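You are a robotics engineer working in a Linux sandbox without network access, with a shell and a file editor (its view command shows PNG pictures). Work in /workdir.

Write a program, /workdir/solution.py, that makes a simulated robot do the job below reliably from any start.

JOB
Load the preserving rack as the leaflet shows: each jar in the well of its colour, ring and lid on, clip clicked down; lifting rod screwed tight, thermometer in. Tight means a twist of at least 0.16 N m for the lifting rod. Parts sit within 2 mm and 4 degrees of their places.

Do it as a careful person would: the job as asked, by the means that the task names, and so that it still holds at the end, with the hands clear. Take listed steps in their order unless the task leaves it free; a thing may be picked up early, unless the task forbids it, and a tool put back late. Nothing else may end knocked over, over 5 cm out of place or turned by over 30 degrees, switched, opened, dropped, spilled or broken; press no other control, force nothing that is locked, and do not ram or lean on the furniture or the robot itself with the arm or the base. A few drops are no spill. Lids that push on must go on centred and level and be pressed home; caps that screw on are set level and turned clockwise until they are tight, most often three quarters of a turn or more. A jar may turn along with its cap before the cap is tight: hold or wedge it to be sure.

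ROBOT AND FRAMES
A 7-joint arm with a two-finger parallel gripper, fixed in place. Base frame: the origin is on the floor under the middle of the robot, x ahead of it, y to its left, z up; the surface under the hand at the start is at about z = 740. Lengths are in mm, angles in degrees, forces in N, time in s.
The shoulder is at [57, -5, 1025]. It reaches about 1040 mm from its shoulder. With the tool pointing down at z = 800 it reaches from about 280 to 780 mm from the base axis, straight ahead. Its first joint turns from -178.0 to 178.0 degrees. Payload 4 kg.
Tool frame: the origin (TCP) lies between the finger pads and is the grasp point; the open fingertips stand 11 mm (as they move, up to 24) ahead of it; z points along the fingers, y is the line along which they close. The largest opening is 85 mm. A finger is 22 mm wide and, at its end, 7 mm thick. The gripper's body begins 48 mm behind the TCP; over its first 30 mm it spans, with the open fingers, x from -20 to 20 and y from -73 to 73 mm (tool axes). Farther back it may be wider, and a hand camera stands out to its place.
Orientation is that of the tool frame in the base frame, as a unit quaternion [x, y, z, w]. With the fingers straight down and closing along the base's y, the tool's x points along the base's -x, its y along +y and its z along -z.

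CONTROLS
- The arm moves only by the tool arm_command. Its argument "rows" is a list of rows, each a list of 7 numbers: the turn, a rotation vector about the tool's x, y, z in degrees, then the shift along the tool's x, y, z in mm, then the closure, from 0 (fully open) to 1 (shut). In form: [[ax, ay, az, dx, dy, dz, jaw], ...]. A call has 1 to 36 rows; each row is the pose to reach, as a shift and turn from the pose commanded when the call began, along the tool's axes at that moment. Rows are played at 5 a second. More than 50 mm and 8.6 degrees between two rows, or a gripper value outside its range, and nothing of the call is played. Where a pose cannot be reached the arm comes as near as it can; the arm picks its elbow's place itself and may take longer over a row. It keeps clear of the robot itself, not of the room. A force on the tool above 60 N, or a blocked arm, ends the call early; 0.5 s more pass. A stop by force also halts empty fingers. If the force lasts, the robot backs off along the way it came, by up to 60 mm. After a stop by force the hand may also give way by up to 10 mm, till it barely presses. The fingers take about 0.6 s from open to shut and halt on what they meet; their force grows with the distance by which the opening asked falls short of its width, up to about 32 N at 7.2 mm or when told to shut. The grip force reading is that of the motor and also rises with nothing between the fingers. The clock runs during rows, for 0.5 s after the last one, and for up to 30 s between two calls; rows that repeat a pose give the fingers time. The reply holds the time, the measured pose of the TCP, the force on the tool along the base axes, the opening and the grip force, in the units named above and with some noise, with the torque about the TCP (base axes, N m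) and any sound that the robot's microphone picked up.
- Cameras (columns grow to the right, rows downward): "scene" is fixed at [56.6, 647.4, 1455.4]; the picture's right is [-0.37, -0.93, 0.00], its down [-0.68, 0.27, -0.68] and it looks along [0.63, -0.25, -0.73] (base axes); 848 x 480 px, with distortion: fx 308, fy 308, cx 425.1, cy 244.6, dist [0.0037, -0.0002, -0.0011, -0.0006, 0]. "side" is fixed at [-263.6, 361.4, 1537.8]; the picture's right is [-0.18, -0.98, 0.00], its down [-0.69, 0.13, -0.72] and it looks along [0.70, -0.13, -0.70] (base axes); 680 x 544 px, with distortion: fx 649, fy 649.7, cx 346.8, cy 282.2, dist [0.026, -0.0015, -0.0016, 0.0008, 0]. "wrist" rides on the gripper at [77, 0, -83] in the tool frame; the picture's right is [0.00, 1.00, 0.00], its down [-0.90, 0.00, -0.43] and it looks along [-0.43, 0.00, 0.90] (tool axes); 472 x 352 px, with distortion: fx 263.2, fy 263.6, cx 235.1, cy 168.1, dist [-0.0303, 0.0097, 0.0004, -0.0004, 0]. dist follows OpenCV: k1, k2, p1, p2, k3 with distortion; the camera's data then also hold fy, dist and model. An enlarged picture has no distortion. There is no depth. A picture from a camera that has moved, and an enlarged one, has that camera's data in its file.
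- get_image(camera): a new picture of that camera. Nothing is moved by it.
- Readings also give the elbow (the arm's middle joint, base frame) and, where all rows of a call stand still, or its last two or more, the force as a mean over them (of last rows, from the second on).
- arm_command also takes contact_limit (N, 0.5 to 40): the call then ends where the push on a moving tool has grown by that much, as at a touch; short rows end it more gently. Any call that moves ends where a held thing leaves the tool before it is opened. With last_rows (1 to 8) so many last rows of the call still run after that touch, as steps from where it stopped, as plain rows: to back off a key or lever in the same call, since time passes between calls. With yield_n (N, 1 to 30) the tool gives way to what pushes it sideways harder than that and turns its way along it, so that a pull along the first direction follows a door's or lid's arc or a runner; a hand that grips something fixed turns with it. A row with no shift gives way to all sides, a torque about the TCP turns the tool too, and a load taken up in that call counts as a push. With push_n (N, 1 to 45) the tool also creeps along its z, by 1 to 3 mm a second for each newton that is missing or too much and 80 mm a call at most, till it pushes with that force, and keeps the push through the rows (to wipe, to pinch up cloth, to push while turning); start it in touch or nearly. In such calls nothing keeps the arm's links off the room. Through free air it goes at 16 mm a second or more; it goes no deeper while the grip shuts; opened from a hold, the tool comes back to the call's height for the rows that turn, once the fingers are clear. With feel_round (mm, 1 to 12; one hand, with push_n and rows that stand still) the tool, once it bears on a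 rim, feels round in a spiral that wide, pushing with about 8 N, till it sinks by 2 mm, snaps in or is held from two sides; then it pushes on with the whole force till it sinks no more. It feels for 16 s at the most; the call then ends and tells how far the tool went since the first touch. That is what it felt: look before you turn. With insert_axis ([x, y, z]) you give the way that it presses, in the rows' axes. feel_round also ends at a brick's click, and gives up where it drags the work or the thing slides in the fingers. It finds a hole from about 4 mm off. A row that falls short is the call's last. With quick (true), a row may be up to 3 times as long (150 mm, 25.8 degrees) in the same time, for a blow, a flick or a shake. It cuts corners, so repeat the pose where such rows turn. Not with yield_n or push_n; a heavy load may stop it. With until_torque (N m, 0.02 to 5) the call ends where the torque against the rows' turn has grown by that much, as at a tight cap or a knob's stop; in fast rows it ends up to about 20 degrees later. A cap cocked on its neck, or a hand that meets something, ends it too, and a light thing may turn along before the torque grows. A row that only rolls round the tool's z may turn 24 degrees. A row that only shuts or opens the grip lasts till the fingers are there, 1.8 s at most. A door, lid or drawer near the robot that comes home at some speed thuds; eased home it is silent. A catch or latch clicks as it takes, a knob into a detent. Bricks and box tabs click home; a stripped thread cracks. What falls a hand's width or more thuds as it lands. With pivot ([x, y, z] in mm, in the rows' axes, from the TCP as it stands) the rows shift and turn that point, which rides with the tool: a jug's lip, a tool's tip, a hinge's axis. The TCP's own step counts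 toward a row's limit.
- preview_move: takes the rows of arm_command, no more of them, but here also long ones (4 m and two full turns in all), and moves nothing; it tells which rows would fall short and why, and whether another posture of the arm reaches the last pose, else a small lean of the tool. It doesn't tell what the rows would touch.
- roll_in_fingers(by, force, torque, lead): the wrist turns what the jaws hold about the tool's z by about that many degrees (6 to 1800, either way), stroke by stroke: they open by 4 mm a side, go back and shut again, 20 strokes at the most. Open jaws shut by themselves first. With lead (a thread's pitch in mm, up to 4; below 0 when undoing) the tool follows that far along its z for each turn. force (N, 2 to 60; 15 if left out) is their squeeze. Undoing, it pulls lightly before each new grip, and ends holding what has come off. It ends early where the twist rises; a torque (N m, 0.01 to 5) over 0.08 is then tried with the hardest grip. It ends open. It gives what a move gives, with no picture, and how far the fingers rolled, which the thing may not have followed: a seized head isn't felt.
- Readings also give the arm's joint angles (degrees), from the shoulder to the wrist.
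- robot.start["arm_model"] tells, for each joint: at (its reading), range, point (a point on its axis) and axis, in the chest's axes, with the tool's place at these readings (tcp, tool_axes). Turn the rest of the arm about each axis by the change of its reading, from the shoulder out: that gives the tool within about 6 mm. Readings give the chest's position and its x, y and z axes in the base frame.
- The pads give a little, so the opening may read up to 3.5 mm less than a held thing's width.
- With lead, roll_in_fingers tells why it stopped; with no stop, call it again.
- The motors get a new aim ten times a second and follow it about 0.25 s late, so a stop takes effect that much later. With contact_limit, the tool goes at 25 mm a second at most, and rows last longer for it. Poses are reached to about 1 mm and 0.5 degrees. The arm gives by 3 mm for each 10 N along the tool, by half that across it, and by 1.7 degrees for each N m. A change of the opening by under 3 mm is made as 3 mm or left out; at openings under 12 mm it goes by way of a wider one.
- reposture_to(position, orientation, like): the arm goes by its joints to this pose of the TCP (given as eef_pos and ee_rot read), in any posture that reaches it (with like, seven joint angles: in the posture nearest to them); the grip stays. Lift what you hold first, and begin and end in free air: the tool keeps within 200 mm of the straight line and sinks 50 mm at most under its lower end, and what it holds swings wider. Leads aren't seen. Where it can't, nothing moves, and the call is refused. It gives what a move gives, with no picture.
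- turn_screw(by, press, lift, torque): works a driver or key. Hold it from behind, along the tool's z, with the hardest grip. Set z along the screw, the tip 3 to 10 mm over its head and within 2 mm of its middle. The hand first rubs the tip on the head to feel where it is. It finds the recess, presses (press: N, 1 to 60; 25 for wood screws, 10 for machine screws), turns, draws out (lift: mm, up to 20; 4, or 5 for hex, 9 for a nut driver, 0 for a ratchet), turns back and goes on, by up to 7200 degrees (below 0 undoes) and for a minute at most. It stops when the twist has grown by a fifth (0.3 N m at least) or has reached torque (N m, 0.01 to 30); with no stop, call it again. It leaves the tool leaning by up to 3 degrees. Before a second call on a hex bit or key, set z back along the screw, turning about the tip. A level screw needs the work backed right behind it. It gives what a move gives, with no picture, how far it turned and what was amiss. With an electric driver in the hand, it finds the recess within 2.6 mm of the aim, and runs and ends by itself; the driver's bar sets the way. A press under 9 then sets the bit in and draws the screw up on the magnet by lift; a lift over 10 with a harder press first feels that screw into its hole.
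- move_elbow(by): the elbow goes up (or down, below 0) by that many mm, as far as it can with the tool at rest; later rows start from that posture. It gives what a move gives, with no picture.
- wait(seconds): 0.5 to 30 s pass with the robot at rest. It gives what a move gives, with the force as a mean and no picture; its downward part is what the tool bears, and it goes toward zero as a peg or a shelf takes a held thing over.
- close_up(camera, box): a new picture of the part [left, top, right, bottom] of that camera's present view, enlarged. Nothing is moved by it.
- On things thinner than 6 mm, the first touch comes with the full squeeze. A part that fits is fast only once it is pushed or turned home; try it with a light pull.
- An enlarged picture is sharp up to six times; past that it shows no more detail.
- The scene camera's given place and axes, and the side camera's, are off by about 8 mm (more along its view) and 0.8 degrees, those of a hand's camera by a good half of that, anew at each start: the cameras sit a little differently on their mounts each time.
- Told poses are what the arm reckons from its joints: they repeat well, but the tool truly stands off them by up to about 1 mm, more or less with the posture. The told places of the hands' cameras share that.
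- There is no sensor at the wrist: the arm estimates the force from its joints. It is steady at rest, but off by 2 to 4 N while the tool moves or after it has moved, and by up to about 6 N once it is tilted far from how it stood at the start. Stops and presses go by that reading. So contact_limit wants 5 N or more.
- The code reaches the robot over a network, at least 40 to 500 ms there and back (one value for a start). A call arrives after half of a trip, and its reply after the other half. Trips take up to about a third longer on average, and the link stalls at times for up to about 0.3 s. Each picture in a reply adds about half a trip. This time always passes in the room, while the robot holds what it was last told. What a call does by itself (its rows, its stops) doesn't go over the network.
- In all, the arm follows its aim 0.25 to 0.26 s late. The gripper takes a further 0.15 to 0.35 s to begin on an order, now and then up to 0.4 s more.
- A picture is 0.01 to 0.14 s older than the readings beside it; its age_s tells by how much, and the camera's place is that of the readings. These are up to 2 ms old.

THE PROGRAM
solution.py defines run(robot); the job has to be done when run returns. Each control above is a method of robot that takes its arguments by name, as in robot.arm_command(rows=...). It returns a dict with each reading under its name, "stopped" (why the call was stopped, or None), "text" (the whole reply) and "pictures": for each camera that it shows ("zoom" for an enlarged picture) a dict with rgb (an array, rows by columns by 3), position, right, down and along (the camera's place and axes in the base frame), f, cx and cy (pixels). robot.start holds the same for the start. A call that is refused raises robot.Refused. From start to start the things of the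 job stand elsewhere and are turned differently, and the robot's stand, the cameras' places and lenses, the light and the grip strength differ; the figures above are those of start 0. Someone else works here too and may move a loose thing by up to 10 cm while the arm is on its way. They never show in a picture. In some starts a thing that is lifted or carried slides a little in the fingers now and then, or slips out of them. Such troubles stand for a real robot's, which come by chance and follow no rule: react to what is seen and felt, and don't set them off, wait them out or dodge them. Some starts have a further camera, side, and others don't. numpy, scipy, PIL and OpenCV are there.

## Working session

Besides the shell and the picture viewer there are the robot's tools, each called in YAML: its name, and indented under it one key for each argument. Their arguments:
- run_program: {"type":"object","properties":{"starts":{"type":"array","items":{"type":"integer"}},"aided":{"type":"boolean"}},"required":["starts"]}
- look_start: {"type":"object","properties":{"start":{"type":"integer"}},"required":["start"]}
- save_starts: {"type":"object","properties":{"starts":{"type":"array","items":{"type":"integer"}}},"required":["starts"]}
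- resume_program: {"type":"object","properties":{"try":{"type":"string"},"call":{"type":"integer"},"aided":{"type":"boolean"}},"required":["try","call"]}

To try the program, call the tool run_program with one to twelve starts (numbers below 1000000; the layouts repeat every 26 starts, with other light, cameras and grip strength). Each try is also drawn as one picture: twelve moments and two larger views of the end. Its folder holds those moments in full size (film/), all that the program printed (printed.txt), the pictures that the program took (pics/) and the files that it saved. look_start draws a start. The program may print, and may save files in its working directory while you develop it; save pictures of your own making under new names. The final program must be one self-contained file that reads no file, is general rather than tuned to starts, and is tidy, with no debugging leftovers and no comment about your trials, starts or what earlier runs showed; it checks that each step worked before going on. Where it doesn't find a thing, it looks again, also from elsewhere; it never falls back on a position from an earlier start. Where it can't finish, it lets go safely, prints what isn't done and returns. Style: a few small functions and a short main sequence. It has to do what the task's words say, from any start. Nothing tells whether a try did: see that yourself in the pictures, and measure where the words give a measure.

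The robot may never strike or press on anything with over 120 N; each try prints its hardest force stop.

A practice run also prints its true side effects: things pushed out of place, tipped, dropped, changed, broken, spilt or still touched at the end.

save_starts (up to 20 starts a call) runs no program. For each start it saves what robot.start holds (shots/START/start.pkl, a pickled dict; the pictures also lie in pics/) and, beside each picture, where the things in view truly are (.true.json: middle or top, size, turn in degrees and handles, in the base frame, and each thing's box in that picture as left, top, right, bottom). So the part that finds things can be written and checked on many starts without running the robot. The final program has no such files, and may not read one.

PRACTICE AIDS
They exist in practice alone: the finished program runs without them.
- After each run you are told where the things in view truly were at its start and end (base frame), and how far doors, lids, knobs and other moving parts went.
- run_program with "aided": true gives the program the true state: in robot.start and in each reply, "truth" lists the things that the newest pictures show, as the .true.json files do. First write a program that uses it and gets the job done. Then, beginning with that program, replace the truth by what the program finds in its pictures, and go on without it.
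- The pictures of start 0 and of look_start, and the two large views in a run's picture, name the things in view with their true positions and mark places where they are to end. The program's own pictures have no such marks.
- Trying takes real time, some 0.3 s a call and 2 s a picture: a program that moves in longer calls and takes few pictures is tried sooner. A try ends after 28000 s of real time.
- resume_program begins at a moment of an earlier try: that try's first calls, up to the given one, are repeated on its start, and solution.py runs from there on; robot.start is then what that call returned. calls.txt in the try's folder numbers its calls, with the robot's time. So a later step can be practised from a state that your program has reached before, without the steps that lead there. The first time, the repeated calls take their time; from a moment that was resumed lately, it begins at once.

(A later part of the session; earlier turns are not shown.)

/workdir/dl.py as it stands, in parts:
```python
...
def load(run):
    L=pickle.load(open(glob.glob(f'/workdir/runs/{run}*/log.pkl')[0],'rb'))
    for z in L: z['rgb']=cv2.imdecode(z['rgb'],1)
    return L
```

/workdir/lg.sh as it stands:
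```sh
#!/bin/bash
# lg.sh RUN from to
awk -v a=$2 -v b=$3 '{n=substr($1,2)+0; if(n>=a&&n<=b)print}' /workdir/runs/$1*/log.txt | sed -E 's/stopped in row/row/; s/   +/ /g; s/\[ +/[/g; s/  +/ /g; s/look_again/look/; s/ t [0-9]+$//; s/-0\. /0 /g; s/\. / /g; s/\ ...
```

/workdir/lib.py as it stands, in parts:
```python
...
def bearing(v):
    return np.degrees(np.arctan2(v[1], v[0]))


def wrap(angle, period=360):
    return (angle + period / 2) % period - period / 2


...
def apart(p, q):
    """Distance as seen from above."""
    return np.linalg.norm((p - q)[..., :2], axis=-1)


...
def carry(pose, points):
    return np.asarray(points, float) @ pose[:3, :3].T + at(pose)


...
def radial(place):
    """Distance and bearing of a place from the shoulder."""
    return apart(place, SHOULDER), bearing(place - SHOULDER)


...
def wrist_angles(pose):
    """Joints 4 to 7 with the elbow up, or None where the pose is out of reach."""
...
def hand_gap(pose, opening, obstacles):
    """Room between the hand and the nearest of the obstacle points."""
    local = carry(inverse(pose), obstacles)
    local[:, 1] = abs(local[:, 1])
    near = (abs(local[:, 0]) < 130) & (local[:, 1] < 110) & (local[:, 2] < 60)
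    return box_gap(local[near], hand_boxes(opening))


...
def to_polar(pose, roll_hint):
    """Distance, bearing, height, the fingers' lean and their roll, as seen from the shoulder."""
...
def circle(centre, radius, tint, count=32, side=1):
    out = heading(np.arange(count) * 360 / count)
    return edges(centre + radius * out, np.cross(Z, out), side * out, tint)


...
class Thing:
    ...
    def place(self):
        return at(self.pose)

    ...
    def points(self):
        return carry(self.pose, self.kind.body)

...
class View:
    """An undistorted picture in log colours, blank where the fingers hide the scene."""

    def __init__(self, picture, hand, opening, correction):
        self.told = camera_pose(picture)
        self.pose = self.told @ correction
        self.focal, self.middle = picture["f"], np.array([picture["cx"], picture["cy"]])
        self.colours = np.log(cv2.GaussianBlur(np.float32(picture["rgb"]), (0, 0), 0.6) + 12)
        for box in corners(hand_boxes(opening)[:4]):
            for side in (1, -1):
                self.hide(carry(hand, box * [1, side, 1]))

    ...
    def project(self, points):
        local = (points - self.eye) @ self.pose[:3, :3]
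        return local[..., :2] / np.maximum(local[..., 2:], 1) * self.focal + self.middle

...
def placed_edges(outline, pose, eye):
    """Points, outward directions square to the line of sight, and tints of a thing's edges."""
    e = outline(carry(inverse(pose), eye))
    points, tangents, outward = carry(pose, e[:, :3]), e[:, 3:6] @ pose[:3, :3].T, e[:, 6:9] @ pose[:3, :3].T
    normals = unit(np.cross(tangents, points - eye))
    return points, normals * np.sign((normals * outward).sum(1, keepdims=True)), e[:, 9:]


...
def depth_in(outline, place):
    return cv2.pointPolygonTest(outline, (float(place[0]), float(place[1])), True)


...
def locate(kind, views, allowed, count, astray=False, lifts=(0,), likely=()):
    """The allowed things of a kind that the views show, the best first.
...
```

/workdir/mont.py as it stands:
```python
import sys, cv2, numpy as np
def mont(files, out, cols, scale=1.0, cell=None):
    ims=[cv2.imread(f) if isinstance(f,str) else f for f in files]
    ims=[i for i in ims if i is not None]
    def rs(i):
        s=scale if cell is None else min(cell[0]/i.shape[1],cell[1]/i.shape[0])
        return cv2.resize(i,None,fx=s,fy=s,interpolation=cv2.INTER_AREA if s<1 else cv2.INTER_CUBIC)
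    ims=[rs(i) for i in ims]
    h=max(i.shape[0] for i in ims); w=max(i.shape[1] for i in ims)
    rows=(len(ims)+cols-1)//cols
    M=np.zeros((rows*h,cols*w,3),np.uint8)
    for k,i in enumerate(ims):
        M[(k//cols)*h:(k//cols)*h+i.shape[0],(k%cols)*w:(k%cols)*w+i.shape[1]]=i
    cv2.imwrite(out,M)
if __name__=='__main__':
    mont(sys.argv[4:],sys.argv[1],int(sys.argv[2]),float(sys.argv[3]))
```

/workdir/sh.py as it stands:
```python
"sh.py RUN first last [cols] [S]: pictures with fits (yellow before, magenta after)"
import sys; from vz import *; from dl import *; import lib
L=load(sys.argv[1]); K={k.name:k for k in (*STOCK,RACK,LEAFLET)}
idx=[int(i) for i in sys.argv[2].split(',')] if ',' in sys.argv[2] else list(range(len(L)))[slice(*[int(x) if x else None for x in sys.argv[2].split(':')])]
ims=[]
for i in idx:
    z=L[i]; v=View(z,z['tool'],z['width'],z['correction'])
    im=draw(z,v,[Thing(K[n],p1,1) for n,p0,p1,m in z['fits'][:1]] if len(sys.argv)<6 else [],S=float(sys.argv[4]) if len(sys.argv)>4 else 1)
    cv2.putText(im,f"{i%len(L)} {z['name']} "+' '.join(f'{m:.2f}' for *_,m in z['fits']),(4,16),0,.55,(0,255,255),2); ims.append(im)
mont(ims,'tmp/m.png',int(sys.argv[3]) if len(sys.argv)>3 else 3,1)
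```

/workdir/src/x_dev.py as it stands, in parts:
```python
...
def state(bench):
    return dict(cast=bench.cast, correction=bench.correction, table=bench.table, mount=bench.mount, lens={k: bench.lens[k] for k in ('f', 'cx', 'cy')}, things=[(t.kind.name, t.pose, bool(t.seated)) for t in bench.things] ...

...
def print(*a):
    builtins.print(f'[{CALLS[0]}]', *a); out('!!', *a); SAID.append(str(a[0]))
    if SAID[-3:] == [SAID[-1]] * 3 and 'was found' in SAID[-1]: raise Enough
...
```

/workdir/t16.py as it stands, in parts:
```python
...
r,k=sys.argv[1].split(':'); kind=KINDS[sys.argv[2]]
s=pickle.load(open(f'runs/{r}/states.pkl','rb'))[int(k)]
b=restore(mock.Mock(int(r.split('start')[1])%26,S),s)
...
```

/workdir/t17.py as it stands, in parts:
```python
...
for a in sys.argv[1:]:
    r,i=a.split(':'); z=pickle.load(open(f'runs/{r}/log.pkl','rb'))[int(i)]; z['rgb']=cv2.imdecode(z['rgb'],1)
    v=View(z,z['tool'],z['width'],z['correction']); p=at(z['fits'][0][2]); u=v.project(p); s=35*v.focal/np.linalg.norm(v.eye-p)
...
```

```bash
cd /workdir; python - <<'P'
import pickle,numpy as np,lib as S
np.set_printoptions(suppress=True,precision=0,linewidth=200)
P=pickle.load(open('runs/040_start69/log.pkl','rb'))
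for p in P[:22]: print(p['call'],S.to_polar(p['tool'],0),np.array(S.wrist_angles(p['tool']) or [0]))
P
```

```text
6 [ 488.  -60. 1056.   -0.  -35.    0.] [112.   0.  30.  -0.]
10 [ 487.  -20. 1057.    0.  -34.    0.] [111.  -0.  31.   0.]
14 [ 488.   20. 1058.    0.  -35.    0.] [111.  -1.  30.   1.]
18 [ 487.   60. 1057.    0.  -35.   -0.] [111.  -0.  30.   0.]
22 [ 488.  100. 1056.   -0.  -34.    0.] [111.   1.  31.  -0.]
26 [ 277.  -55. 1048.   -0.  -14.   -0.] [120.   0.  60.  -1.]
30 [ 276.  -21. 1051.    0.  -14.   -0.] [119.  -0.  61.   0.]
34 [ 276.   14. 1051.   -0.  -14.    0.] [119.   0.  61.   0.]
38 [ 276.   49. 1051.   -0.  -14.    0.] [119.   0.  61.   0.]
46 [ 456.   45. 1052.    0.  -15.   -0.] [96. -0. 59.  0.]
50 [ 457.   22. 1052.   -0.  -15.   -0.] [96.  0. 59. -0.]
54 [ 456.   -0. 1052.    0.  -15.    0.] [96. -0. 59.  0.]
58 [ 455.  -23. 1051.   -0.  -15.   -0.] [96.  0. 59. -0.]
62 [ 457.  -45. 1052.    0.  -14.    0.] [95. -0. 60.  0.]
82 [ 611.  -24. 1046.   -0.  -19.    0.] [72.  0. 60. -0.]
86 [ 610.   -7. 1045.   -0.  -20.   -0.] [73.  0. 59. -0.]
90 [ 609.   10. 1046.   -0.  -20.   -0.] [73.  0. 60. -0.]
94 [ 610.   26. 1046.    0.  -20.    0.] [73. -0. 60.  0.]
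98 [ 609.   43. 1046.    0.  -20.    0.] [73. -1. 59.  1.]
102 [ 716.   30. 1022.   -0.  -32.   -0.] [68.  1. 44. -1.]
106 [ 718.   17. 1023.    0.  -32.    0.] [68. -0. 44.  0.]
110 [ 717.    3. 1022.   -0.  -32.    0.] [68.  0. 44. -0.]
```

```bash
cd /workdir; ./lg.sh 040_start61 626 780 | cut -c1-220; cat t4.py
```

```text
[628] !! Trouble: the fingers missed the lid
[630] repo [470.6, -183.1, 1030.4] F [-0.9, 1.5, 2.2] w 70.0 [-24.5, 20.1, -0.5, 84.7, 0.2, 74.9, 0.3]
[742] check_load #142 ring m 0.63 d [0.6 0.6 0 ] [0 0 0.2] [445.5 -80 805.7] yaw 179.6 tilt 0.7 
[746] check_load #143 ring m 0.71 d [-0.1 -0.2 0 ] [0 0 0] [540.7 -81.3 806 ] yaw -1.5 tilt 0.9 
[750] check_load #144 ring m 1.00 d [-0.1 -0.3 0 ] [0 0 -0.1] [537.5 -176.6 805.4] yaw -0.5 tilt 0.7 
[750] found 0 140s therm 628,-156,761:0.78 
[750] approach lid polar [865 -27 766 -1 -30 -3] open 70 cost 2.5
[754] look #145 lid m 1.00 d [-0.8 -0.5 0 ] [0 0 -0] [830.1 -398.5 740 ] yaw -0.0 tilt 0.0 
[754] look #145 lid m 0.95 d [0.2 0.2 0 ] [0 0 0] [830.3 -398.4 740 ] yaw 0.0 tilt 0.0 
[759] width 53.7
[763] rackcheck #146 n 70 plain 0.89
[766] arm_ [535.4, -177.4, 832.6] F [2.1, 2.4, 3.1] w 53.7 row 1: TOUCH 
[766] lower [508 -20 832 23 -19 50] err [-0.3 -0.1 0.7] [-0.2 0 0.3]
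[772] look #147 lid m 0.90 d [-0.1 -0.3 0 ] [0 0 0] [538.7 -176.2 805 ] yaw 58.7 tilt 0.0 
[772] STEP 13 seat_clip green
[772] approach clip polar [510 -49 763 21 -34 31] open 76 cost 0.3
[776] look #148 clip m 0.94 d [0.6 -1.1 0 ] [0 0 -0.1] [397.1 -388.9 748 ] yaw -108.0 tilt 90.0 
[776] look #148 clip m 0.81 d [-0.1 0.3 0 ] [0 0 -0] [397.4 -388.9 748 ] yaw -108.1 tilt 90.0 
"dry run of the planning with a mock robot"
import sys,pickle,time,os,glob,mock,numpy as np, solution as S
S.INJECT.clear(); _l=S.lower
def LOWER(*a): _l(*a); return 0
_r=S.rake_in
def RAKE(b,t): b.raked=t.kind; return _r(b,t)
S.rake_in=RAKE
def dry(s,n=12,verbose=True,first=0):
    m=mock.Mock(n,S); b=S.restore(m,s); b.arm.straighten()
    S.look_again=lambda *a:0; S.Arm.is_holding=True; S.lower=LOWER; S.fit=lambda k,p,*a:S.Thing(k,p); S.regauge=lambda *a:True; S.check_rack=lambda b:0; S.survey=lambda b:(print("RAKE"),[setattr(t,"pose",S.shift(-80*S.heading(S.radial(t.place)[1]))@t.pose) for t in [max(b.things[2:],key=lambda t:S.radial(t.place)[0]*(t.kind is b.raked))]]); S.holds=lambda *a:True; b.picture=lambda *a:None; S.confirm=lambda b,t,*a:t
    S.press_down=lambda arm,*a:setattr(arm,'snaps',arm.snaps+1)
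    m.roll_in_fingers=lambda **k:{'text':'rose to the torque'}
    S.out=lambda *a:print(*a) if verbose and a[0] in('approach','STEP','  lower') else 0
    for i,(step,*a) in list(enumerate(S.steps()))[first:]:
        b.tried=[]; S.out('STEP',i,step.__name__,*a)
        try: step(b,*a).seated=(step,*a)
        except S.Trouble as e: print(n,'FAILS at',i,step.__name__,e); return
    print(n,'ok',m.n)
if __name__=='__main__':
    v='-v' in sys.argv
    for r in [a for a in sys.argv[1:] if a[0]!='-']:
        r,_,k=r.partition(':'); k=int(k or 0)
        d=glob.glob(f'/workdir/runs/{r}*')[0]; dry(pickle.load(open(d+'/states.pkl','rb'))[k],int(d.split('start')[1])%26,v,k)
```

```bash
cd /workdir; for s in 63 64 65 66 67 68 71; do echo == $s; grep -B4 '!!' runs/040_start$s/log.txt | grep -v "^--" | cut -c1-170; done
```

```text
== 63
[164] STEP 1 seat_jar green
[164] approach green jar polar [355.  60. 792.   0.   0.  -0.] open 74 cost 0.0 t 577
[168]   look_again #38 green jar m 0.00 d [0. 0. 0.] [0. 0. 0.] [236.3 308.3 740. ] yaw -0.0 tilt 0.0 
[168]   look_again #38 green jar m 0.00 d [0. 0. 0.] [0. 0. 0.] [236.3 308.3 740. ] yaw -0.0 tilt 0.0 
[168] !! Trouble: the green jar is not where it should be
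[601]   look_again #109 clip m 0.97 d [ 0.5 -0.7  0. ] [ 0.   0.  -0.1] [719.1 167.8 748. ] yaw -49.8 tilt 90.0 
[601]   look_again #109 clip m 0.85 d [-0.1  0.2  0. ] [-0.  0. -0.] [719.2 168.  748. ] yaw -49.8 tilt 90.0 
[606]   width 61.2
[608]    arm_ [704.5, 131.9, 829.5] F [-3.2, 2.1, 1.1] w 0.0 stopped in row 5: the held thing left the tool  
[608] !! Trouble: the clip did not arrive
[819] approach clip polar [786.   3. 768. -10. -17. -30.] open 18 cost 4.0 t 1428
[823]   look_again #146 clip m 0.98 d [-0.2 -0.1  0. ] [-0.  -0.  -0.1] [863.8  57.3 748. ] yaw 5.5 tilt 90.0 
[823]   look_again #146 clip m 0.95 d [0.1 0.  0. ] [-0.  -0.   0.1] [863.9  57.3 748. ] yaw 5.6 tilt 90.0 
[826]    arm_ [842.6, 46.9, 773.3] F [-0.8, 0.5, -1.7] w 17.7 stopped in row 1: TOUCH  
[826] !! Trouble: the hand met something at the clip
[1017]    arm_ [532.1, 77.9, 878.2] F [-3.5, 0.8, 2.7] w 31.5 stopped in row 1: TOUCH  
[1017]   lower [478.   9. 877.  39.  -6. -99.] err [ 0.3 -0.1  1.5] [-0.2  0.  -0.2]
[1020]   regauge #179 lifting rod m 0.92 d [-0.   0.1 -0. ] [-0.2  0.1  0.2] [532.   88.4 876.7] yaw 90.1 tilt 0.2 
[1022]    arm_ [501.4, 166.7, 1010.1] F [-3.2, 4.0, 3.0] w 0.0 stopped in row 8: the held thing left the tool heard: thud 
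[1022] !! Trouble: the lifting rod did not arrive
[1144]   look_again #206 lifting rod m 0.97 d [0.8 9.6 0. ] [-0.  -0.   3.7] [609.6 154.2 755.8] yaw 109.4 tilt 84.5 
[1148]   look_again #207 lifting rod m 0.96 d [-0.1 -0.2  0. ] [-0.  -0.  -0.1] [609.9 154.2 755.8] yaw 109.4 tilt 84.5 
[1153]   width 31.3
[1155]    arm_ [566.0, 115.5, 909.4] F [-1.6, 0.9, 0.8] w 0.0 stopped in row 14: the held thing left the tool  
[1155] !! Trouble: the lifting rod did not arrive
[1265] approach lifting rod polar [537.  15. 768. -38.   1. -91.] open 47 cost 0.7 t 1744
[1269]   look_again #235 lifting rod m 0.97 d [0.5 0.2 0. ] [-0.  -0.  -0.1] [579.8 133.  755.8] yaw 104.4 tilt 84.5 
[1269]   look_again #235 lifting rod m 0.94 d [-0.1 -0.1  0. ] [ 0.  0. -0.] [579.9 132.9 755.8] yaw 104.4 tilt 84.5 
[1274]    arm_ [576.8, 142.4, 837.6] F [-1.1, -1.8, -2.5] w 0.0 stopped in row 7: the held thing left the tool  
[1274] !! Trouble: the lifting rod did not come up
[1426] approach thermometer polar [606.   9. 768.  45.   0.  91.] open 58 cost 0.0 t 1951
[1430]   look_again #264 thermometer m 0.84 d [1.4 2.5 0. ] [-0.   0.   1.4] [661.   97.1 760.6] yaw -152.6 tilt 80.0 
[1435]   width 41.2
[1437]    arm_ [661.0, 93.2, 909.6] F [-3.6, 2.8, 2.7] w 0.0 stopped in row 4: the held thing left the tool heard: thud 
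[1437] !! Trouble: the thermometer did not arrive
== 64
[204] STEP 3 seat_jar yellow
[204] approach yellow jar polar [509.  75. 792.   0.   0.  -0.] open 74 cost 0.0 t 606
[208]   look_again #43 yellow jar m 0.80 d [0.5 0.6 0. ] [ 0.  0. -0.] [190.4 493.1 740. ] yaw -0.0 tilt 0.0 
[208]   look_again #43 yellow jar m 0.84 d [-0.1 -0.1  0. ] [0. 0. 0.] [190.3 493.  740. ] yaw 0.0 tilt 0.0 
[213] !! Trouble: the fingers missed the yellow jar
[734]   lower [606.   9. 771.   0.   0.  93.] err [ 0.4 -0.3 -0.1] [-0.2 -0.1 -0.2]
[736] approach lifting rod polar [605.  13. 767. -45.   1. -91.] open 47 cost 0.0 t 1265
[740]   look_again #120 lifting rod m 0.10 d [-0.7  4.6  0. ] [-0.  -0.  -0.5] [648.4 121.1 755.8] yaw 101.2 tilt 84.5 
[740]   look_again #120 lifting rod m 0.10 d [-0.7  4.6  0. ] [-0.  -0.  -0.5] [648.4 121.1 755.8] yaw 101.2 tilt 84.5 
[740] !! Trouble: the lifting rod is not where it should be
== 65
[158] STEP 0 seat_jar purple
[158] approach purple jar polar [300.  24. 792.  -0.  -0.   6.] open 74 cost 0.0 t 589
[162]   look_again #39 purple jar m 0.00 d [0. 0. 0.] [0. 0. 0.] [334.4 121.2 740. ] yaw -0.0 tilt 0.0 
[162]   look_again #39 purple jar m 0.07 d [  2.2 -11.    0. ] [ 0.  0. -0.] [336.6 110.3 740. ] yaw -0.0 tilt 0.0 
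[162] !! Trouble: the purple jar is not where it should be
[326] approach yellow jar polar [624.  53. 792.  -0.  -0.   7.] open 74 cost 0.0 t 1022
[330]   look_again #73 yellow jar m 0.55 d [0.6 0.9 0. ] [0. 0. 0.] [437.9 498.3 740. ] yaw -0.0 tilt 0.0 
[330]   look_again #73 yellow jar m 0.70 d [-0.2 -0.5  0. ] [ 0.  0. -0.] [437.6 497.8 740. ] yaw -0.0 tilt 0.0 
[335]    arm_ [438.0, 498.5, 862.7] F [-1.0, 1.1, -0.2] w 0.0 stopped in row 7: the held thing left the tool  
[335] !! Trouble: the yellow jar did not come up
== 66
[592] approach clip polar [605.   3. 763. -45.   1. -91.] open 76 cost 0.0 t 878
[596]   look_again #88 clip m 0.85 d [ 0.2 -1.5  0. ] [-0.  -0.  -0.4] [664.5  20.5 748. ] yaw -178.6 tilt 90.0 
[601]   width 60.8
[603]    arm_ [665.1, 19.0, 826.0] F [-1.1, 0.2, 0.7] w 0.0 stopped in row 7: the held thing left the tool  
[603] !! Trouble: the clip did not arrive
[770]   lower [606.  14. 771.  -0.   0.  93.] err [-0.   0.1 -0.1] [ 0.   0.  -0.2]
[772] approach lifting rod polar [605.  18. 767. -45.   1. -91.] open 47 cost 0.0 t 1121
[776]   look_again #118 lifting rod m 0.12 d [1.2 0.6 0. ] [-0.   0.  -2.2] [638.5 174.9 755.8] yaw 104.5 tilt 84.5 
[776]   look_again #118 lifting rod m 0.12 d [1.2 0.6 0. ] [-0.   0.  -2.2] [638.5 174.9 755.8] yaw 104.5 tilt 84.5 
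[776] !! Trouble: the lifting rod is not where it should be
== 67
[280] approach clip polar [589.  33. 763.  45.  -2.  87.] open 76 cost 0.0 t 670
[284]   look_again #54 clip m 0.85 d [ 0.4 -0.7  0. ] [ 0.  -0.   0.1] [552.5 323.7 748. ] yaw 29.7 tilt 90.0 
[284]   look_again #54 clip m 0.86 d [-0.1  0.3  0. ] [ 0.  -0.  -0.1] [552.2 323.9 748. ] yaw 29.5 tilt 90.0 
[289]    arm_ [556.7, 317.0, 808.0] F [-1.2, -1.5, -4.7] w 0.0 stopped in row 6: the held thing left the tool  
[289] !! Trouble: the clip did not come up
[612]   look_again #111 clip m 1.00 d [ 0.3 -0.2  0. ] [ 0.  -0.  -0.1] [655.6  65.6 748. ] yaw -175.1 tilt 90.0 
[612]   look_again #111 clip m 0.87 d [-0.1  0.1  0. ] [ 0. -0.  0.] [655.8  65.5 748. ] yaw -175.1 tilt 90.0 
[617]   width 61.1
[619]    arm_ [616.9, 49.5, 813.3] F [-1.1, 0.9, -2.5] w 9.6 stopped in row 17: the held thing left the tool  
[619] !! Trouble: the clip did not arrive
== 68
[284] approach clip polar [530.  73. 794.   0.   0.  -0.] open 32 cost 0.0 t 639
[288]   look_again #52 clip m 0.99 d [-0.2 -0.   0. ] [0.  0.  0.1] [216.  506.4 759. ] yaw 72.9 tilt 0.0 
[293]   width 16.0
[295]    arm_ [323.9, 465.1, 873.3] F [-0.6, 0.2, -1.7] w 0.0 stopped in row 7: the held thing left the tool  
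[295] !! Trouble: the clip did not arrive
[596]   look_again #106 clip m 0.79 d [0.4 0.5 0. ] [-0.  -0.  -0.3] [677.6 -24.1 748. ] yaw 15.7 tilt 90.0 
[596]   look_again #106 clip m 0.80 d [-0.2 -0.3  0. ] [ 0.  -0.   0.1] [677.5 -24.4 748. ] yaw 15.8 tilt 90.0 
[601]   width 61.1
[603]    arm_ [664.5, 16.6, 805.8] F [0.2, -1.3, -1.4] w 49.6 stopped in row 3: the held thing left the tool  
[603] !! Trouble: the clip did not arrive
== 71
[186] STEP 2 seat_jar orange
[186] approach orange jar polar [456.  60. 792.   0.   0.  -0.] open 74 cost 0.0 t 602
[190]   look_again #41 orange jar m 0.00 d [0. 0. 0.] [0. 0. 0.] [285.2 396.2 740. ] yaw -0.0 tilt 0.0 
[190]   look_again #41 orange jar m 0.00 d [0. 0. 0.] [0. 0. 0.] [285.2 396.2 740. ] yaw -0.0 tilt 0.0 
[190] !! Trouble: the orange jar is not where it should be
[603] approach clip polar [659.  -3. 763.  -2. -40.  -3.] open 76 cost 0.3 t 1167
[607]   look_again #111 clip m 0.86 d [ 0.8 -0.6  0. ] [ 0. -0.  0.] [723.2 -39.  748. ] yaw -96.2 tilt 90.0 
[607]   look_again #111 clip m 0.82 d [-0.3  0.2 -0. ] [ 0.  0. -0.] [723.4 -38.7 748. ] yaw -96.2 tilt 90.0 
[609]    arm_ [702.5, -36.9, 781.4] F [2.2, -1.2, 2.6] w 76.4 stopped in row 2: TOUCH  
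[609] !! Trouble: the hand met something at the clip
[731] approach clip polar [659.  -3. 763.  -2. -40.  -3.] open 76 cost 0.3 t 1365
[735]   look_again #142 clip m 0.88 d [ 0.7 -0.5  0. ] [0.  0.  0.2] [723.1 -38.9 748. ] yaw -96.1 tilt 90.0 
[735]   look_again #142 clip m 0.83 d [-0.3  0.2  0. ] [-0.   0.  -0.2] [723.4 -38.7 748. ] yaw -96.3 tilt 90.0 
[737]    arm_ [701.7, -37.0, 781.7] F [2.7, 0.8, 1.4] w 76.4 stopped in row 2: TOUCH  
[737] !! Trouble: the hand met something at the clip
```

```bash
cd /workdir; ./lg.sh 040_start71 737 880 | cut -c1-200 | grep -v check_load | head -12; python sh.py 040_start71 111,142 2 1.3; python - <<'P'
import pickle,numpy as np,lib as S
np.set_printoptions(suppress=True,precision=0,linewidth=200)
s=pickle.load(open('runs/040_start71/states.pkl','rb'))[15]
for n,p,d in s['things']:
    if not d: print(n,p[:3,3],round(S.bearing(p[:3,0] if abs(p[2,0])<.7 else p[:3,2])))
P
```

```text
[737] arm_ [701.7, -37.0, 781.7] F [2.7, 0.8, 1.4] w 76.4 row 2: TOUCH 
[737] !! Trouble: the hand met something at the clip
[739] repo [509.7, -25.6, 1030.0] F [3.6, 2.2, 2.7] w 76.4 [-3.4, 20.3, -0.1, 84.5, 0.1, 75.1, 0.0]
[855] found 0 68s therm 372,-153,761:0.77 
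[855] approach clip polar [659 -3 763 -2 -40 -3] open 76 cost 0.3
[859] look #172 clip m 0.95 d [0.7 -0.6 0 ] [0 0 0.3] [723.1 -39 748 ] yaw -96.0 tilt 90.0 
[859] look #172 clip m 0.86 d [-0.2 0.2 0 ] [0 0 -0.1] [723.3 -38.7 748 ] yaw -96.1 tilt 90.0 
[864] width 61.2
[869] arm_ [486.9, -314.3, 765.0] F [2.1, -0.5, 2.6] w 61.2 row 2: TOUCH 
[869] lower [530 -36 764 50 1 -88] err [0 0.2 1.3] [0 0.2 0 ]
[871] approach clip polar [530 -35 794 0 0 -0] open 32 cost 0.0
[875] look #173 clip m 0.96 d [-0.3 0.6 0 ] [0 0 0.4] [495.5 -302.3 759 ] yaw 145.7 tilt 0.0 
rack [460. 232. 740.] 0
leaflet [679. 296. 740.] -13
stand [605. -40. 740.] 90
ring board [508. 470. 740.] 90
clip [392. -31. 748.] -139
lifting rod [ 591. -218.  756.] -56
thermometer [ 372. -153.  761.] 168
```

View /workdir/tmp/m.png

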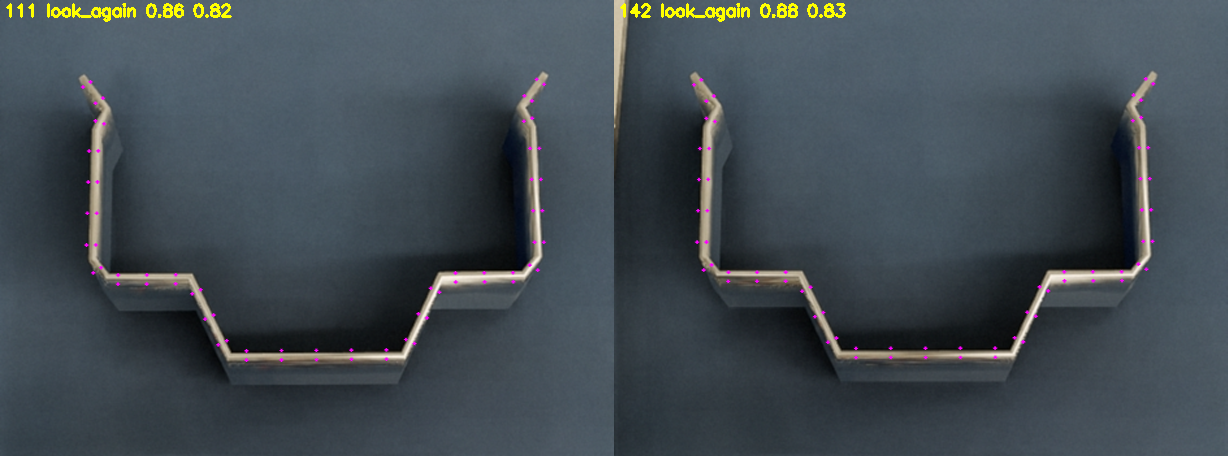

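```bash
cd /workdir; cat top.py; python top.py 040_start71:14
```

```text
"top.py RUN:STEP ... : plan view of what the program knows"
import sys,glob,pickle,mock,solution as S; from solution import *; from vz import mont
ims=[]
for a in sys.argv[1:]:
    r,_,k=a.partition(':'); d=f'runs/{r}'; s=pickle.load(open(d+'/states.pkl','rb'))[int(k)] if k else pickle.load(open(d+'/state.pkl','rb'))
    im=np.full((620,760,3),255,np.uint8); px=lambda p:np.int32(np.c_[380-np.atleast_2d(p)[:,1]*.5,610-np.atleast_2d(p)[:,0]*.5])
    cv2.polylines(im,[px(s['table'][:,0])],True,(255,0,0))
    for R in (720,950): cv2.circle(im,tuple(px(SHOULDER)[0]),R//2,(200,200,200))
    for n,p,_ in s['things']:
        t=Thing(KINDS[n],p)
        for q,z in zip(px(t.points),t.points[:,2]): cv2.circle(im,tuple(q),0,(0,0,255) if n in('lifting rod','thermometer') else (int(min(200,z-740)),120,0),-1)
    cv2.putText(im,a,(5,15),0,.6,(0,0,0)); ims.append(im)
mont(ims,'tmp/m.png',2,1)
```

View /workdir/tmp/m.png

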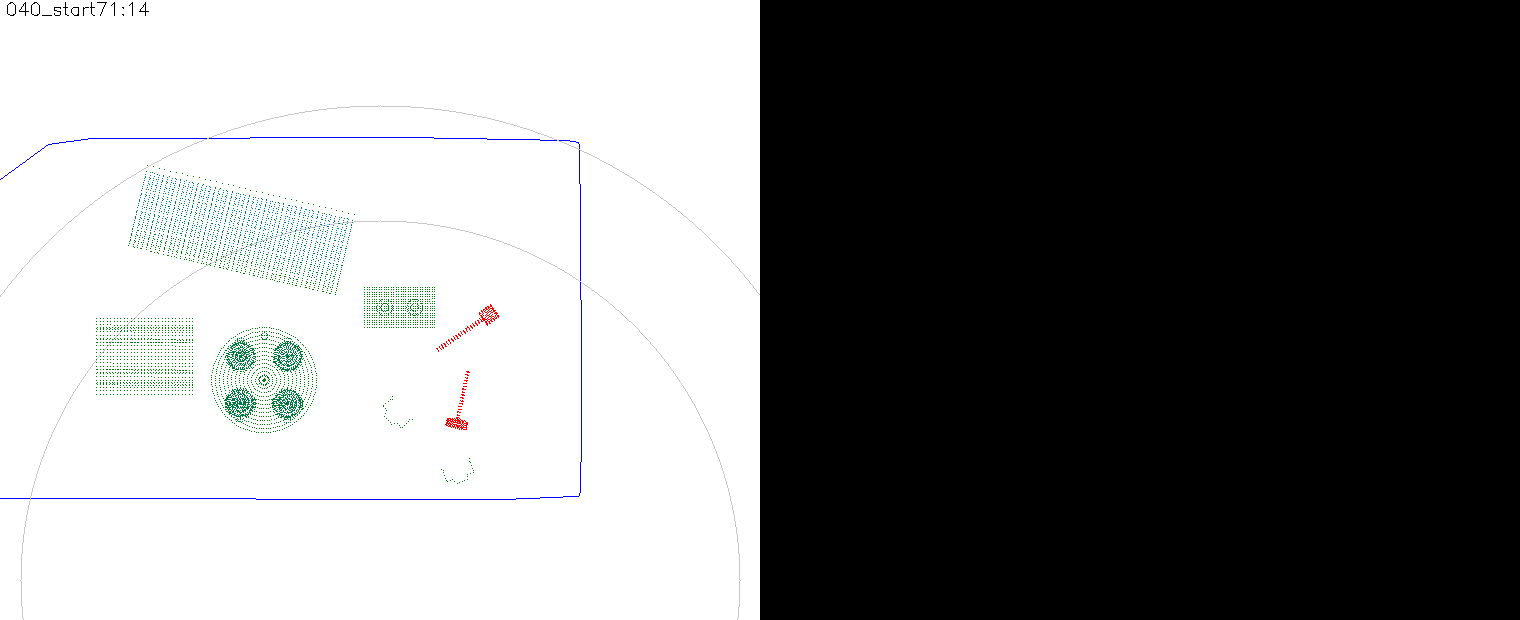

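```bash
cd /workdir; cat vz.py | head -40; grep -n "leaflet" runs/040_start71/log.txt | head; cat > t31.py <<'P'
"t31.py RUN[:STEP]...: leaflet estimate drawn on the sweep picture that shows each of its ends best"
import sys,pickle,numpy as np,cv2,lib as S
from vz import mont
ims=[]
for a in sys.argv[1:]:
    r,_,k=a.partition(':'); P=pickle.load(open(f'runs/{r}/log.pkl','rb')); s=pickle.load(open(f'runs/{r}/states.pkl','rb'))[int(k or 0)]
    pose=[p for n,p,_ in s['things'] if n=='leaflet'][0]
    vs=[]
    for p in P[5:34]:
        rgb=cv2.imdecode(p['rgb'],1); v=S.View(dict(p,rgb=rgb),p['tool'],p['width'],s['correction']); vs.append((v,rgb))
    for e in (1,-1):
        q=S.carry(pose,[0,211*e,0]); v,rgb=min(vs,key=lambda x:np.linalg.norm(x[0].project(q)-np.array(x[1].shape[1::-1])/2))
        im=rgb[...,::-1].copy()
        for u in v.project(S.placed_edges(S.leaflet_outline,pose,v.eye)[0]): cv2.circle(im,tuple(np.int32(u)),3,(0,0,255),-1)
        cv2.putText(im,a[4:],(5,25),0,1,(0,255,255),2); ims.append(cv2.resize(im,(320,260)))
mont(ims,'tmp/m.png',min(len(ims),6),1)
P
python t31.py 040_start{61,62,63,64,65,66,67,68,69,70,71,72}
```

```text
import cv2,numpy as np
from lib import *
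from mont import mont
np.set_printoptions(suppress=True,precision=2,linewidth=200)
def draw(z,v,things,outline=None,S=2):
    im=cv2.resize(np.ascontiguousarray(z['rgb'][:,:,::-1]),None,fx=S,fy=S,interpolation=cv2.INTER_CUBIC)
    for t in things:
        p,n,_=placed_edges(outline or t.kind.outline,t.pose,v.eye)
        for u in (v.project(p)+.5)*S-.5:
            if abs(u).max()<5000: cv2.circle(im,(int(u[0]*8),int(u[1]*8)),10,(255,0,255) if t.match>.6 else (0,255,255),-1,cv2.LINE_AA,3)
    return im
4:[150]   leaflet [679.4 296.  740. ] yaw -13.3 tilt 0.0 m 1.00 v4 
```

View /workdir/tmp/m.png

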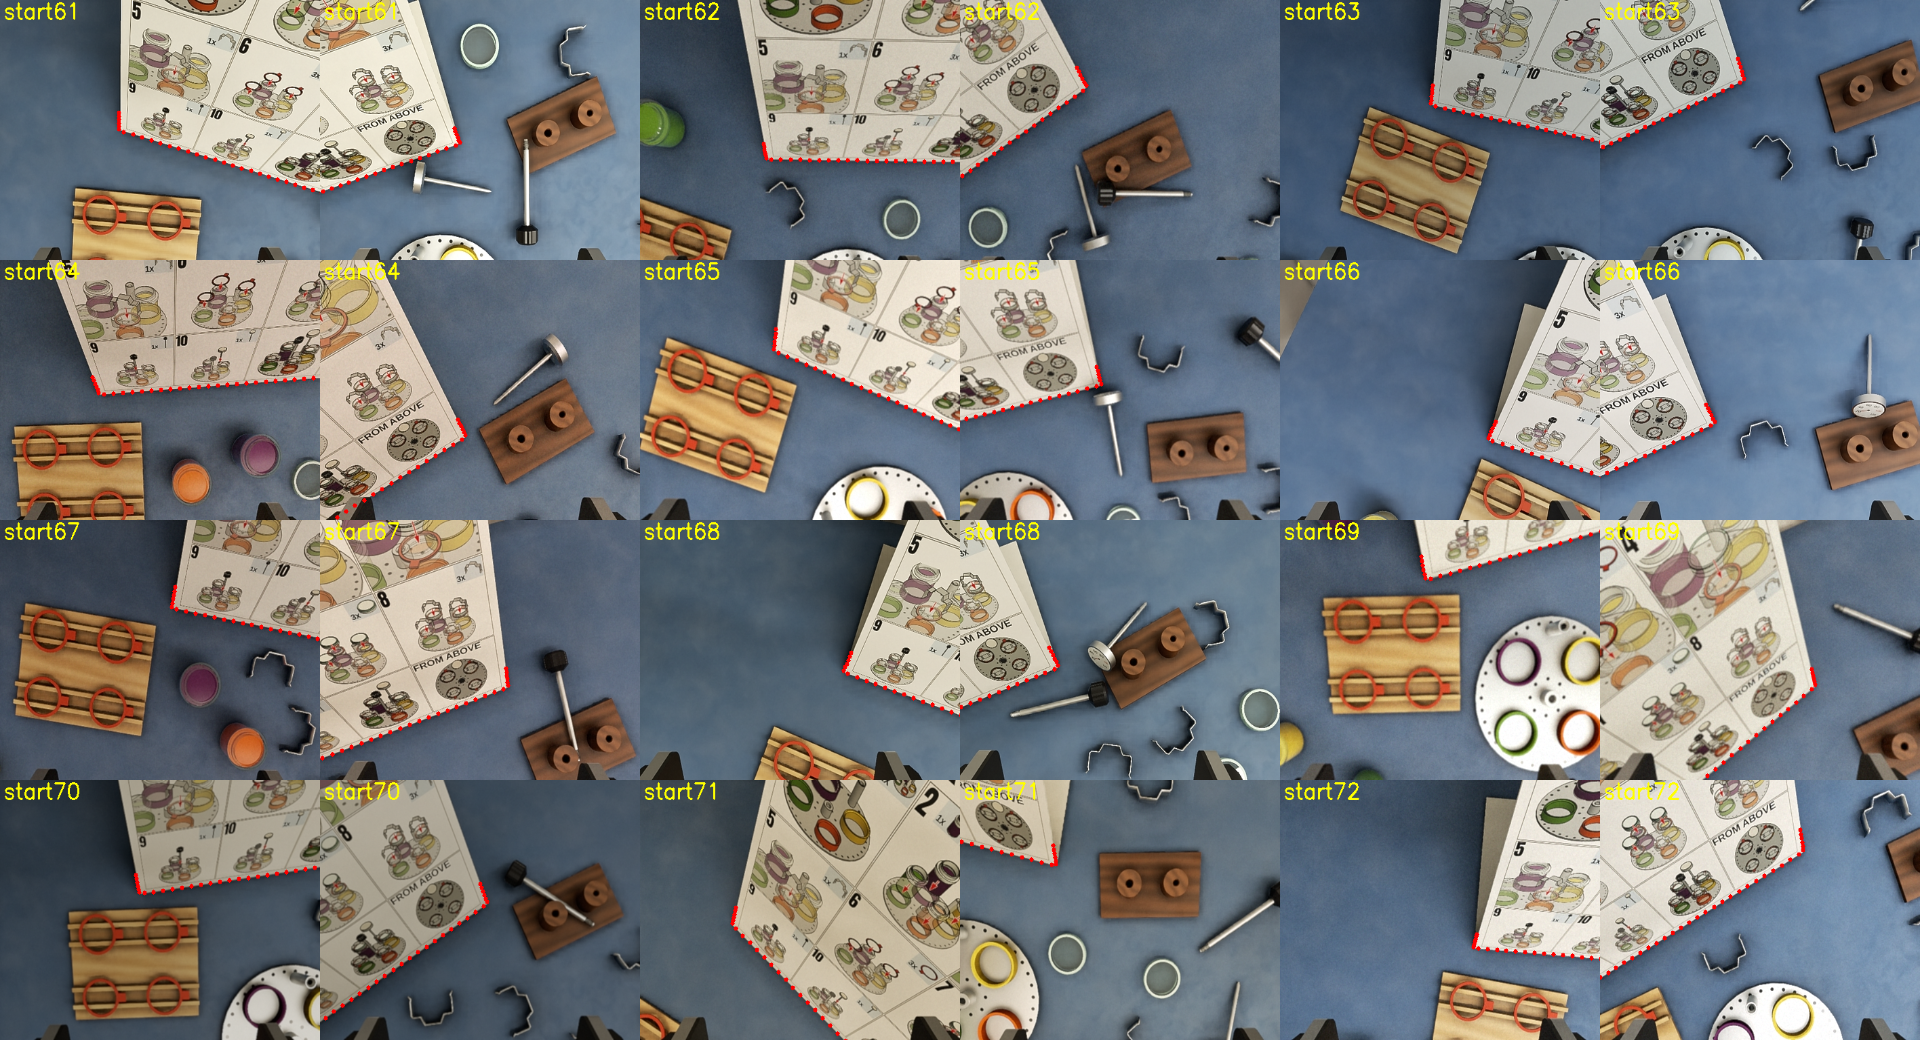

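```bash
cd /workdir; cat t15.py | head -20; python t15.py 040_start71,723,-39,0,1 040_start71,723,-39,610,2 040_start71,723,-39,738,2
```

```text
"t15.py RUN x y [from_call] : survey views that show a place"
import sys; from vz import *; from dl import *; import lib
ims=[]
for spec in sys.argv[1:]:
  r,x,y,c,n=spec.split(','); L=load(r); p=np.array([float(x),float(y),750]); k=0
  for z in L:
    if z['call']>int(c) and k<int(n):
        v=View(z,z['tool'],z['width'],z['correction'])
        u=v.project(p)
        if seeing([v],p) and 40<u[0]<430 and 40<u[1]<310:
            s=110*v.focal/np.linalg.norm(v.eye-p)
            im=cv2.getRectSubPix(np.ascontiguousarray(z['rgb'][:,:,::-1]),(int(2*s),int(2*s)),tuple(map(float,u)))
            im=cv2.resize(im,(380,380),interpolation=cv2.INTER_CUBIC); k+=1
            for nm,p0,p1,m in z['fits'][:1]:
                K={k.name:k for k in STOCK}[nm]
                for q in v.project(placed_edges(K.outline,p0,v.eye)[0]): cv2.circle(im,tuple(np.int32((q-u)*190/s+190)),1,(0,255,255),-1)
            cv2.putText(im,f"{r} {z['call']} {z['name']}",(4,16),0,.5,(0,255,255),1); ims.append(im)
mont(ims,'tmp/m.png',4,1)
```

View /workdir/tmp/m.png

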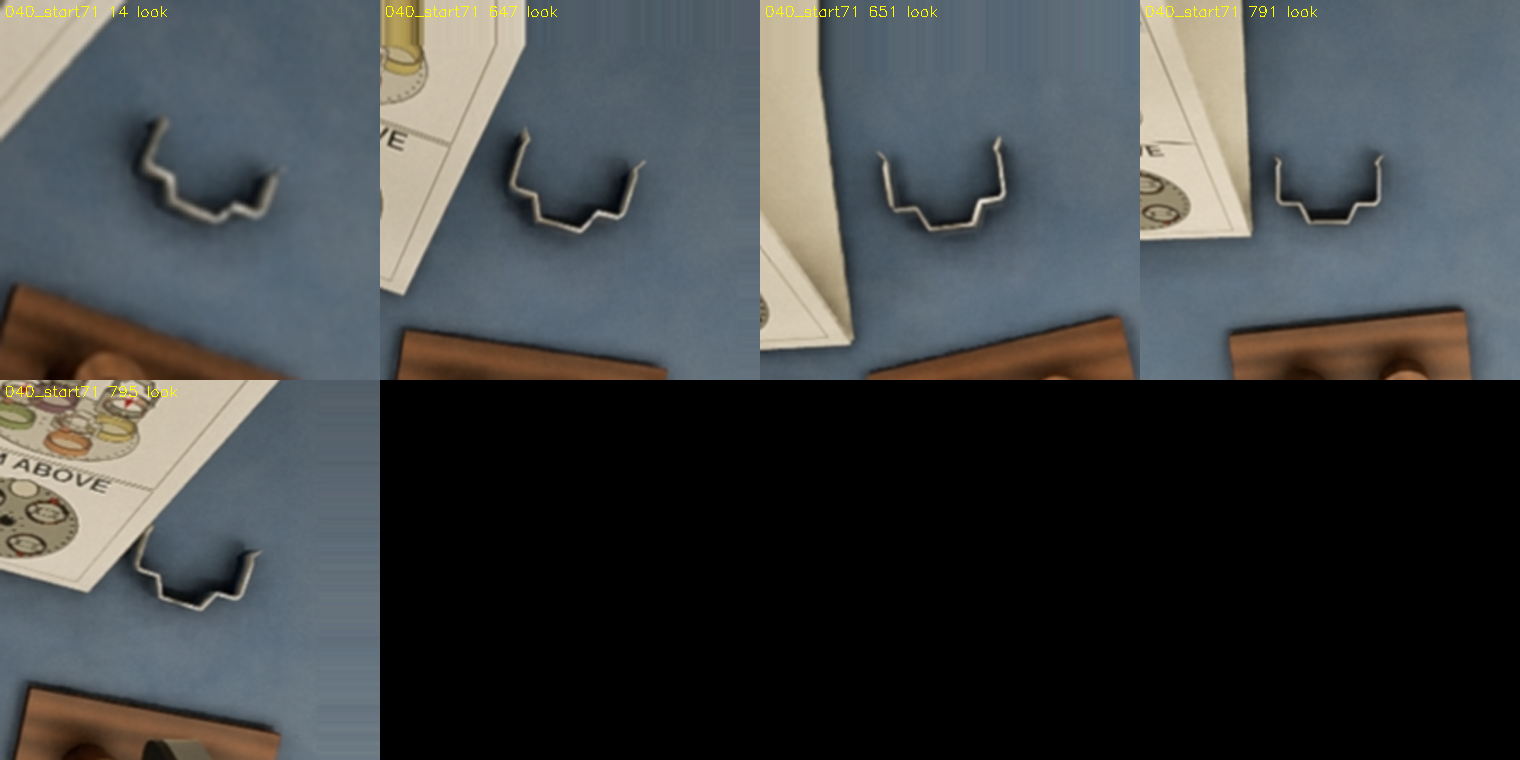

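View /workdir/runs/040_start71/film.png

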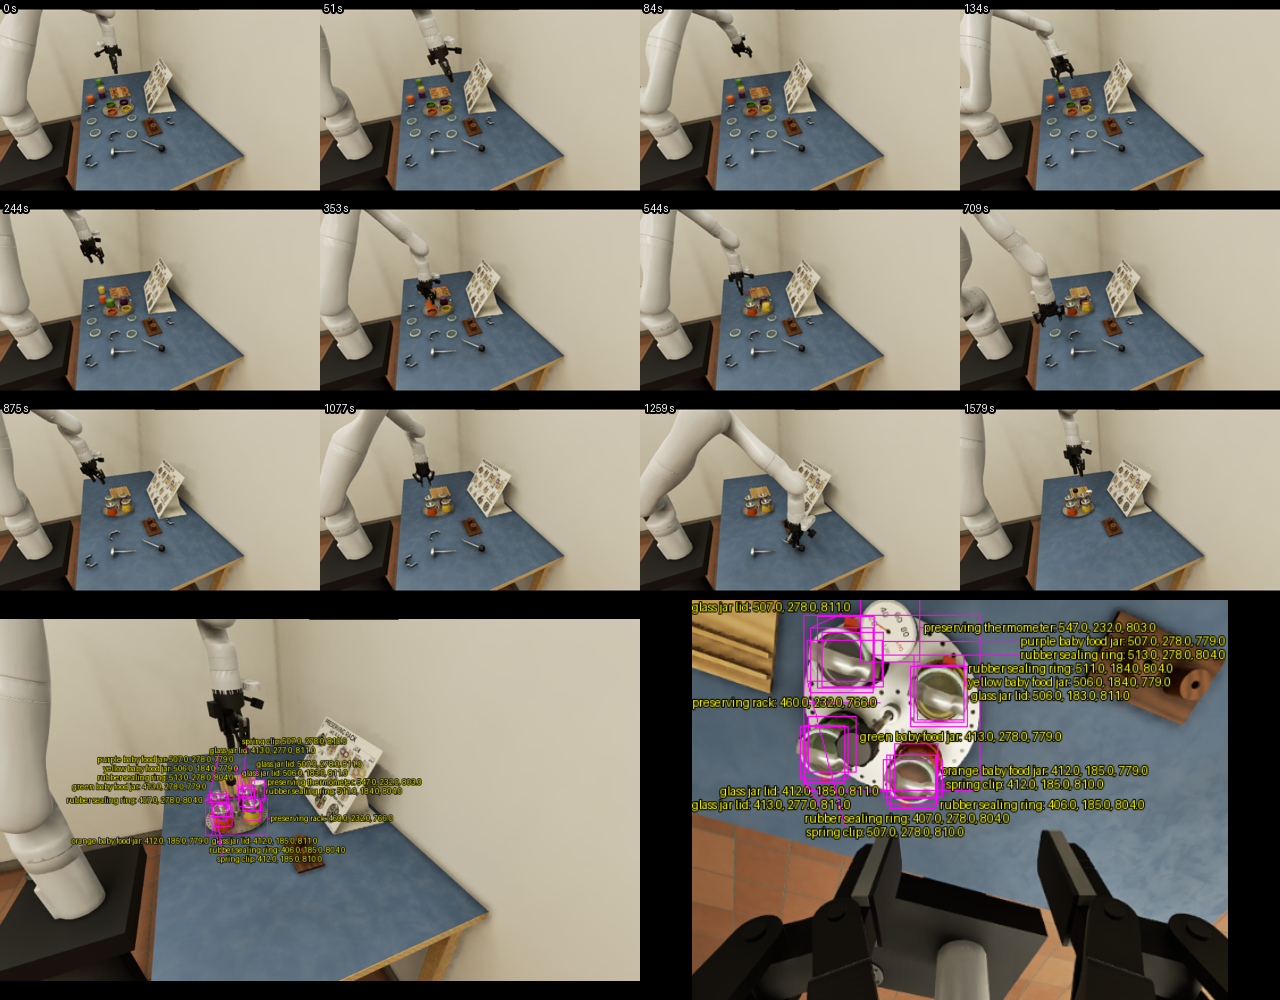

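```bash
cd /workdir; cat > t32.py <<'P'
"t32.py RUN...: leaflet pose as seen in each survey"
import sys,pickle,numpy as np,cv2,lib as S
np.set_printoptions(suppress=True,precision=0,linewidth=200)
for r in sys.argv[1:]:
    P=pickle.load(open(f'runs/{r}/log.pkl','rb')); s=pickle.load(open(f'runs/{r}/state.pkl','rb'))
    groups=[];last=-99
    for p in P:
        if p['name']=='look' and p['tool'][2,3]>1000 and not p['fits']:
            if p['call']-last>25: groups.append([])
            groups[-1].append(p); last=p['call']
    o=[]
    for g in groups:
        if len(g)<12: continue
        vs=[]
        for p in g:
            v=S.View(dict(p,rgb=cv2.imdecode(p['rgb'],1)),p['tool'],p['width'],s['correction']); v.colours-=s['cast']; vs.append(v)
        ok=lambda t:S.depth_in(s['table'],t.place)>100 and abs(S.wrap(S.bearing(t.pose[:3,0])-S.radial(t.place)[1]))<=60
        f=S.locate(S.LEAFLET,vs,ok,1)
        o.append(f"[{g[0]['call']}] "+(f"{f[0].place[:2]} {S.bearing(f[0].pose[:3,0]):.0f} m{f[0].match:.2f}" if f else 'none'))
    print(r,*o,flush=True)
P
python t32.py 040_start71 040_start63 040_start61
```

```text
040_start71 [6] [679. 296.] -13 m1.00 [196] [680. 296.] -13 m1.00 [615] [697. 241.] -9 m0.62
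040_start63 [6] [578. 498.] 49 m0.89 [174] [578. 499.] 49 m1.00 [614] [578. 499.] 49 m0.92 [832] [578. 499.] 49 m1.00 [1028] [578. 498.] 49 m1.00 [1161] [578. 499.] 49 m0.95 [1443] [578. 499.] 49 m0.98
040_start61 [6] [715. -35.] -6 m0.98 [503] [715. -35.] -6 m0.94 [634] [697.  37.] -14 m0.99
```

```bash
cd /workdir; ls runs/040_start71/film runs/040_start71/pics | head -24; cat > t33.py <<'P'
"t33.py RUN...: least room between hand and leaflet in the look poses"
import sys,pickle,numpy as np,lib as S
for r in sys.argv[1:]:
    P=pickle.load(open(f'{r}/log.pkl','rb')); s=pickle.load(open(f'{r}/states.pkl','rb')); s=s[min(s)]
    L=S.Thing(S.LEAFLET,[p for n,p,_ in s['things'] if n=='leaflet'][0]); top=L.points[L.points[:,2]>1010]
    g=[(round(S.hand_gap(p['tool'],p['width'],L.points)),p['call'],p['name']) for p in P]
    print(r[5:],'top r',round(S.apart(top,S.SHOULDER).min()),[x for x in g if x[0]<15])
P
python t33.py runs/038_start* runs/040_start*
```

```text
runs/040_start71/film:
00_0s.png
01_51s.png
02_84s.png
03_134s.png
04_244s.png
05_353s.png
06_544s.png
07_709s.png
08_875s.png
09_1077s.png
10_1259s.png
11_1579s.png

runs/040_start71/pics:
000_scene.json
000_scene.png
000_side.json
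000_side.png
000_wrist.json
000_wrist.png
007_zoom.json
007_zoom.png
012_zoom.json
038_start49 top r 886 []
038_start50 top r 865 []
038_start51 top r 835 []
038_start52 top r 912 []
038_start53 top r 851 []
038_start54 top r 889 []
038_start55 top r 747 [(-1, 363, 'look'), (-4, 451, 'look'), (5, 532, 'look'), (-3, 614, 'look'), (13, 917, 'check_rack')]
038_start56 top r 886 []
038_start57 top r 865 []
038_start58 top r 982 []
038_start59 top r 810 [(2, 323, 'look_again')]
038_start60 top r 927 []
040_start61 top r 806 []
040_start62 top r 812 []
040_start63 top r 869 []
040_start64 top r 844 [(9, 884, 'look_again')]
040_start65 top r 834 []
040_start66 top r 921 []
040_start67 top r 894 []
040_start68 top r 951 []
040_start69 top r 756 [(9, 242, 'look'), (-1, 342, 'look'), (4, 346, 'look')]
040_start70 top r 867 []
040_start71 top r 721 [(3, 114, 'look'), (-2, 288, 'look'), (-3, 711, 'look'), (-2, 835, 'look'), (11, 1024, 'look_again')]
040_start72 top r 791 []
```

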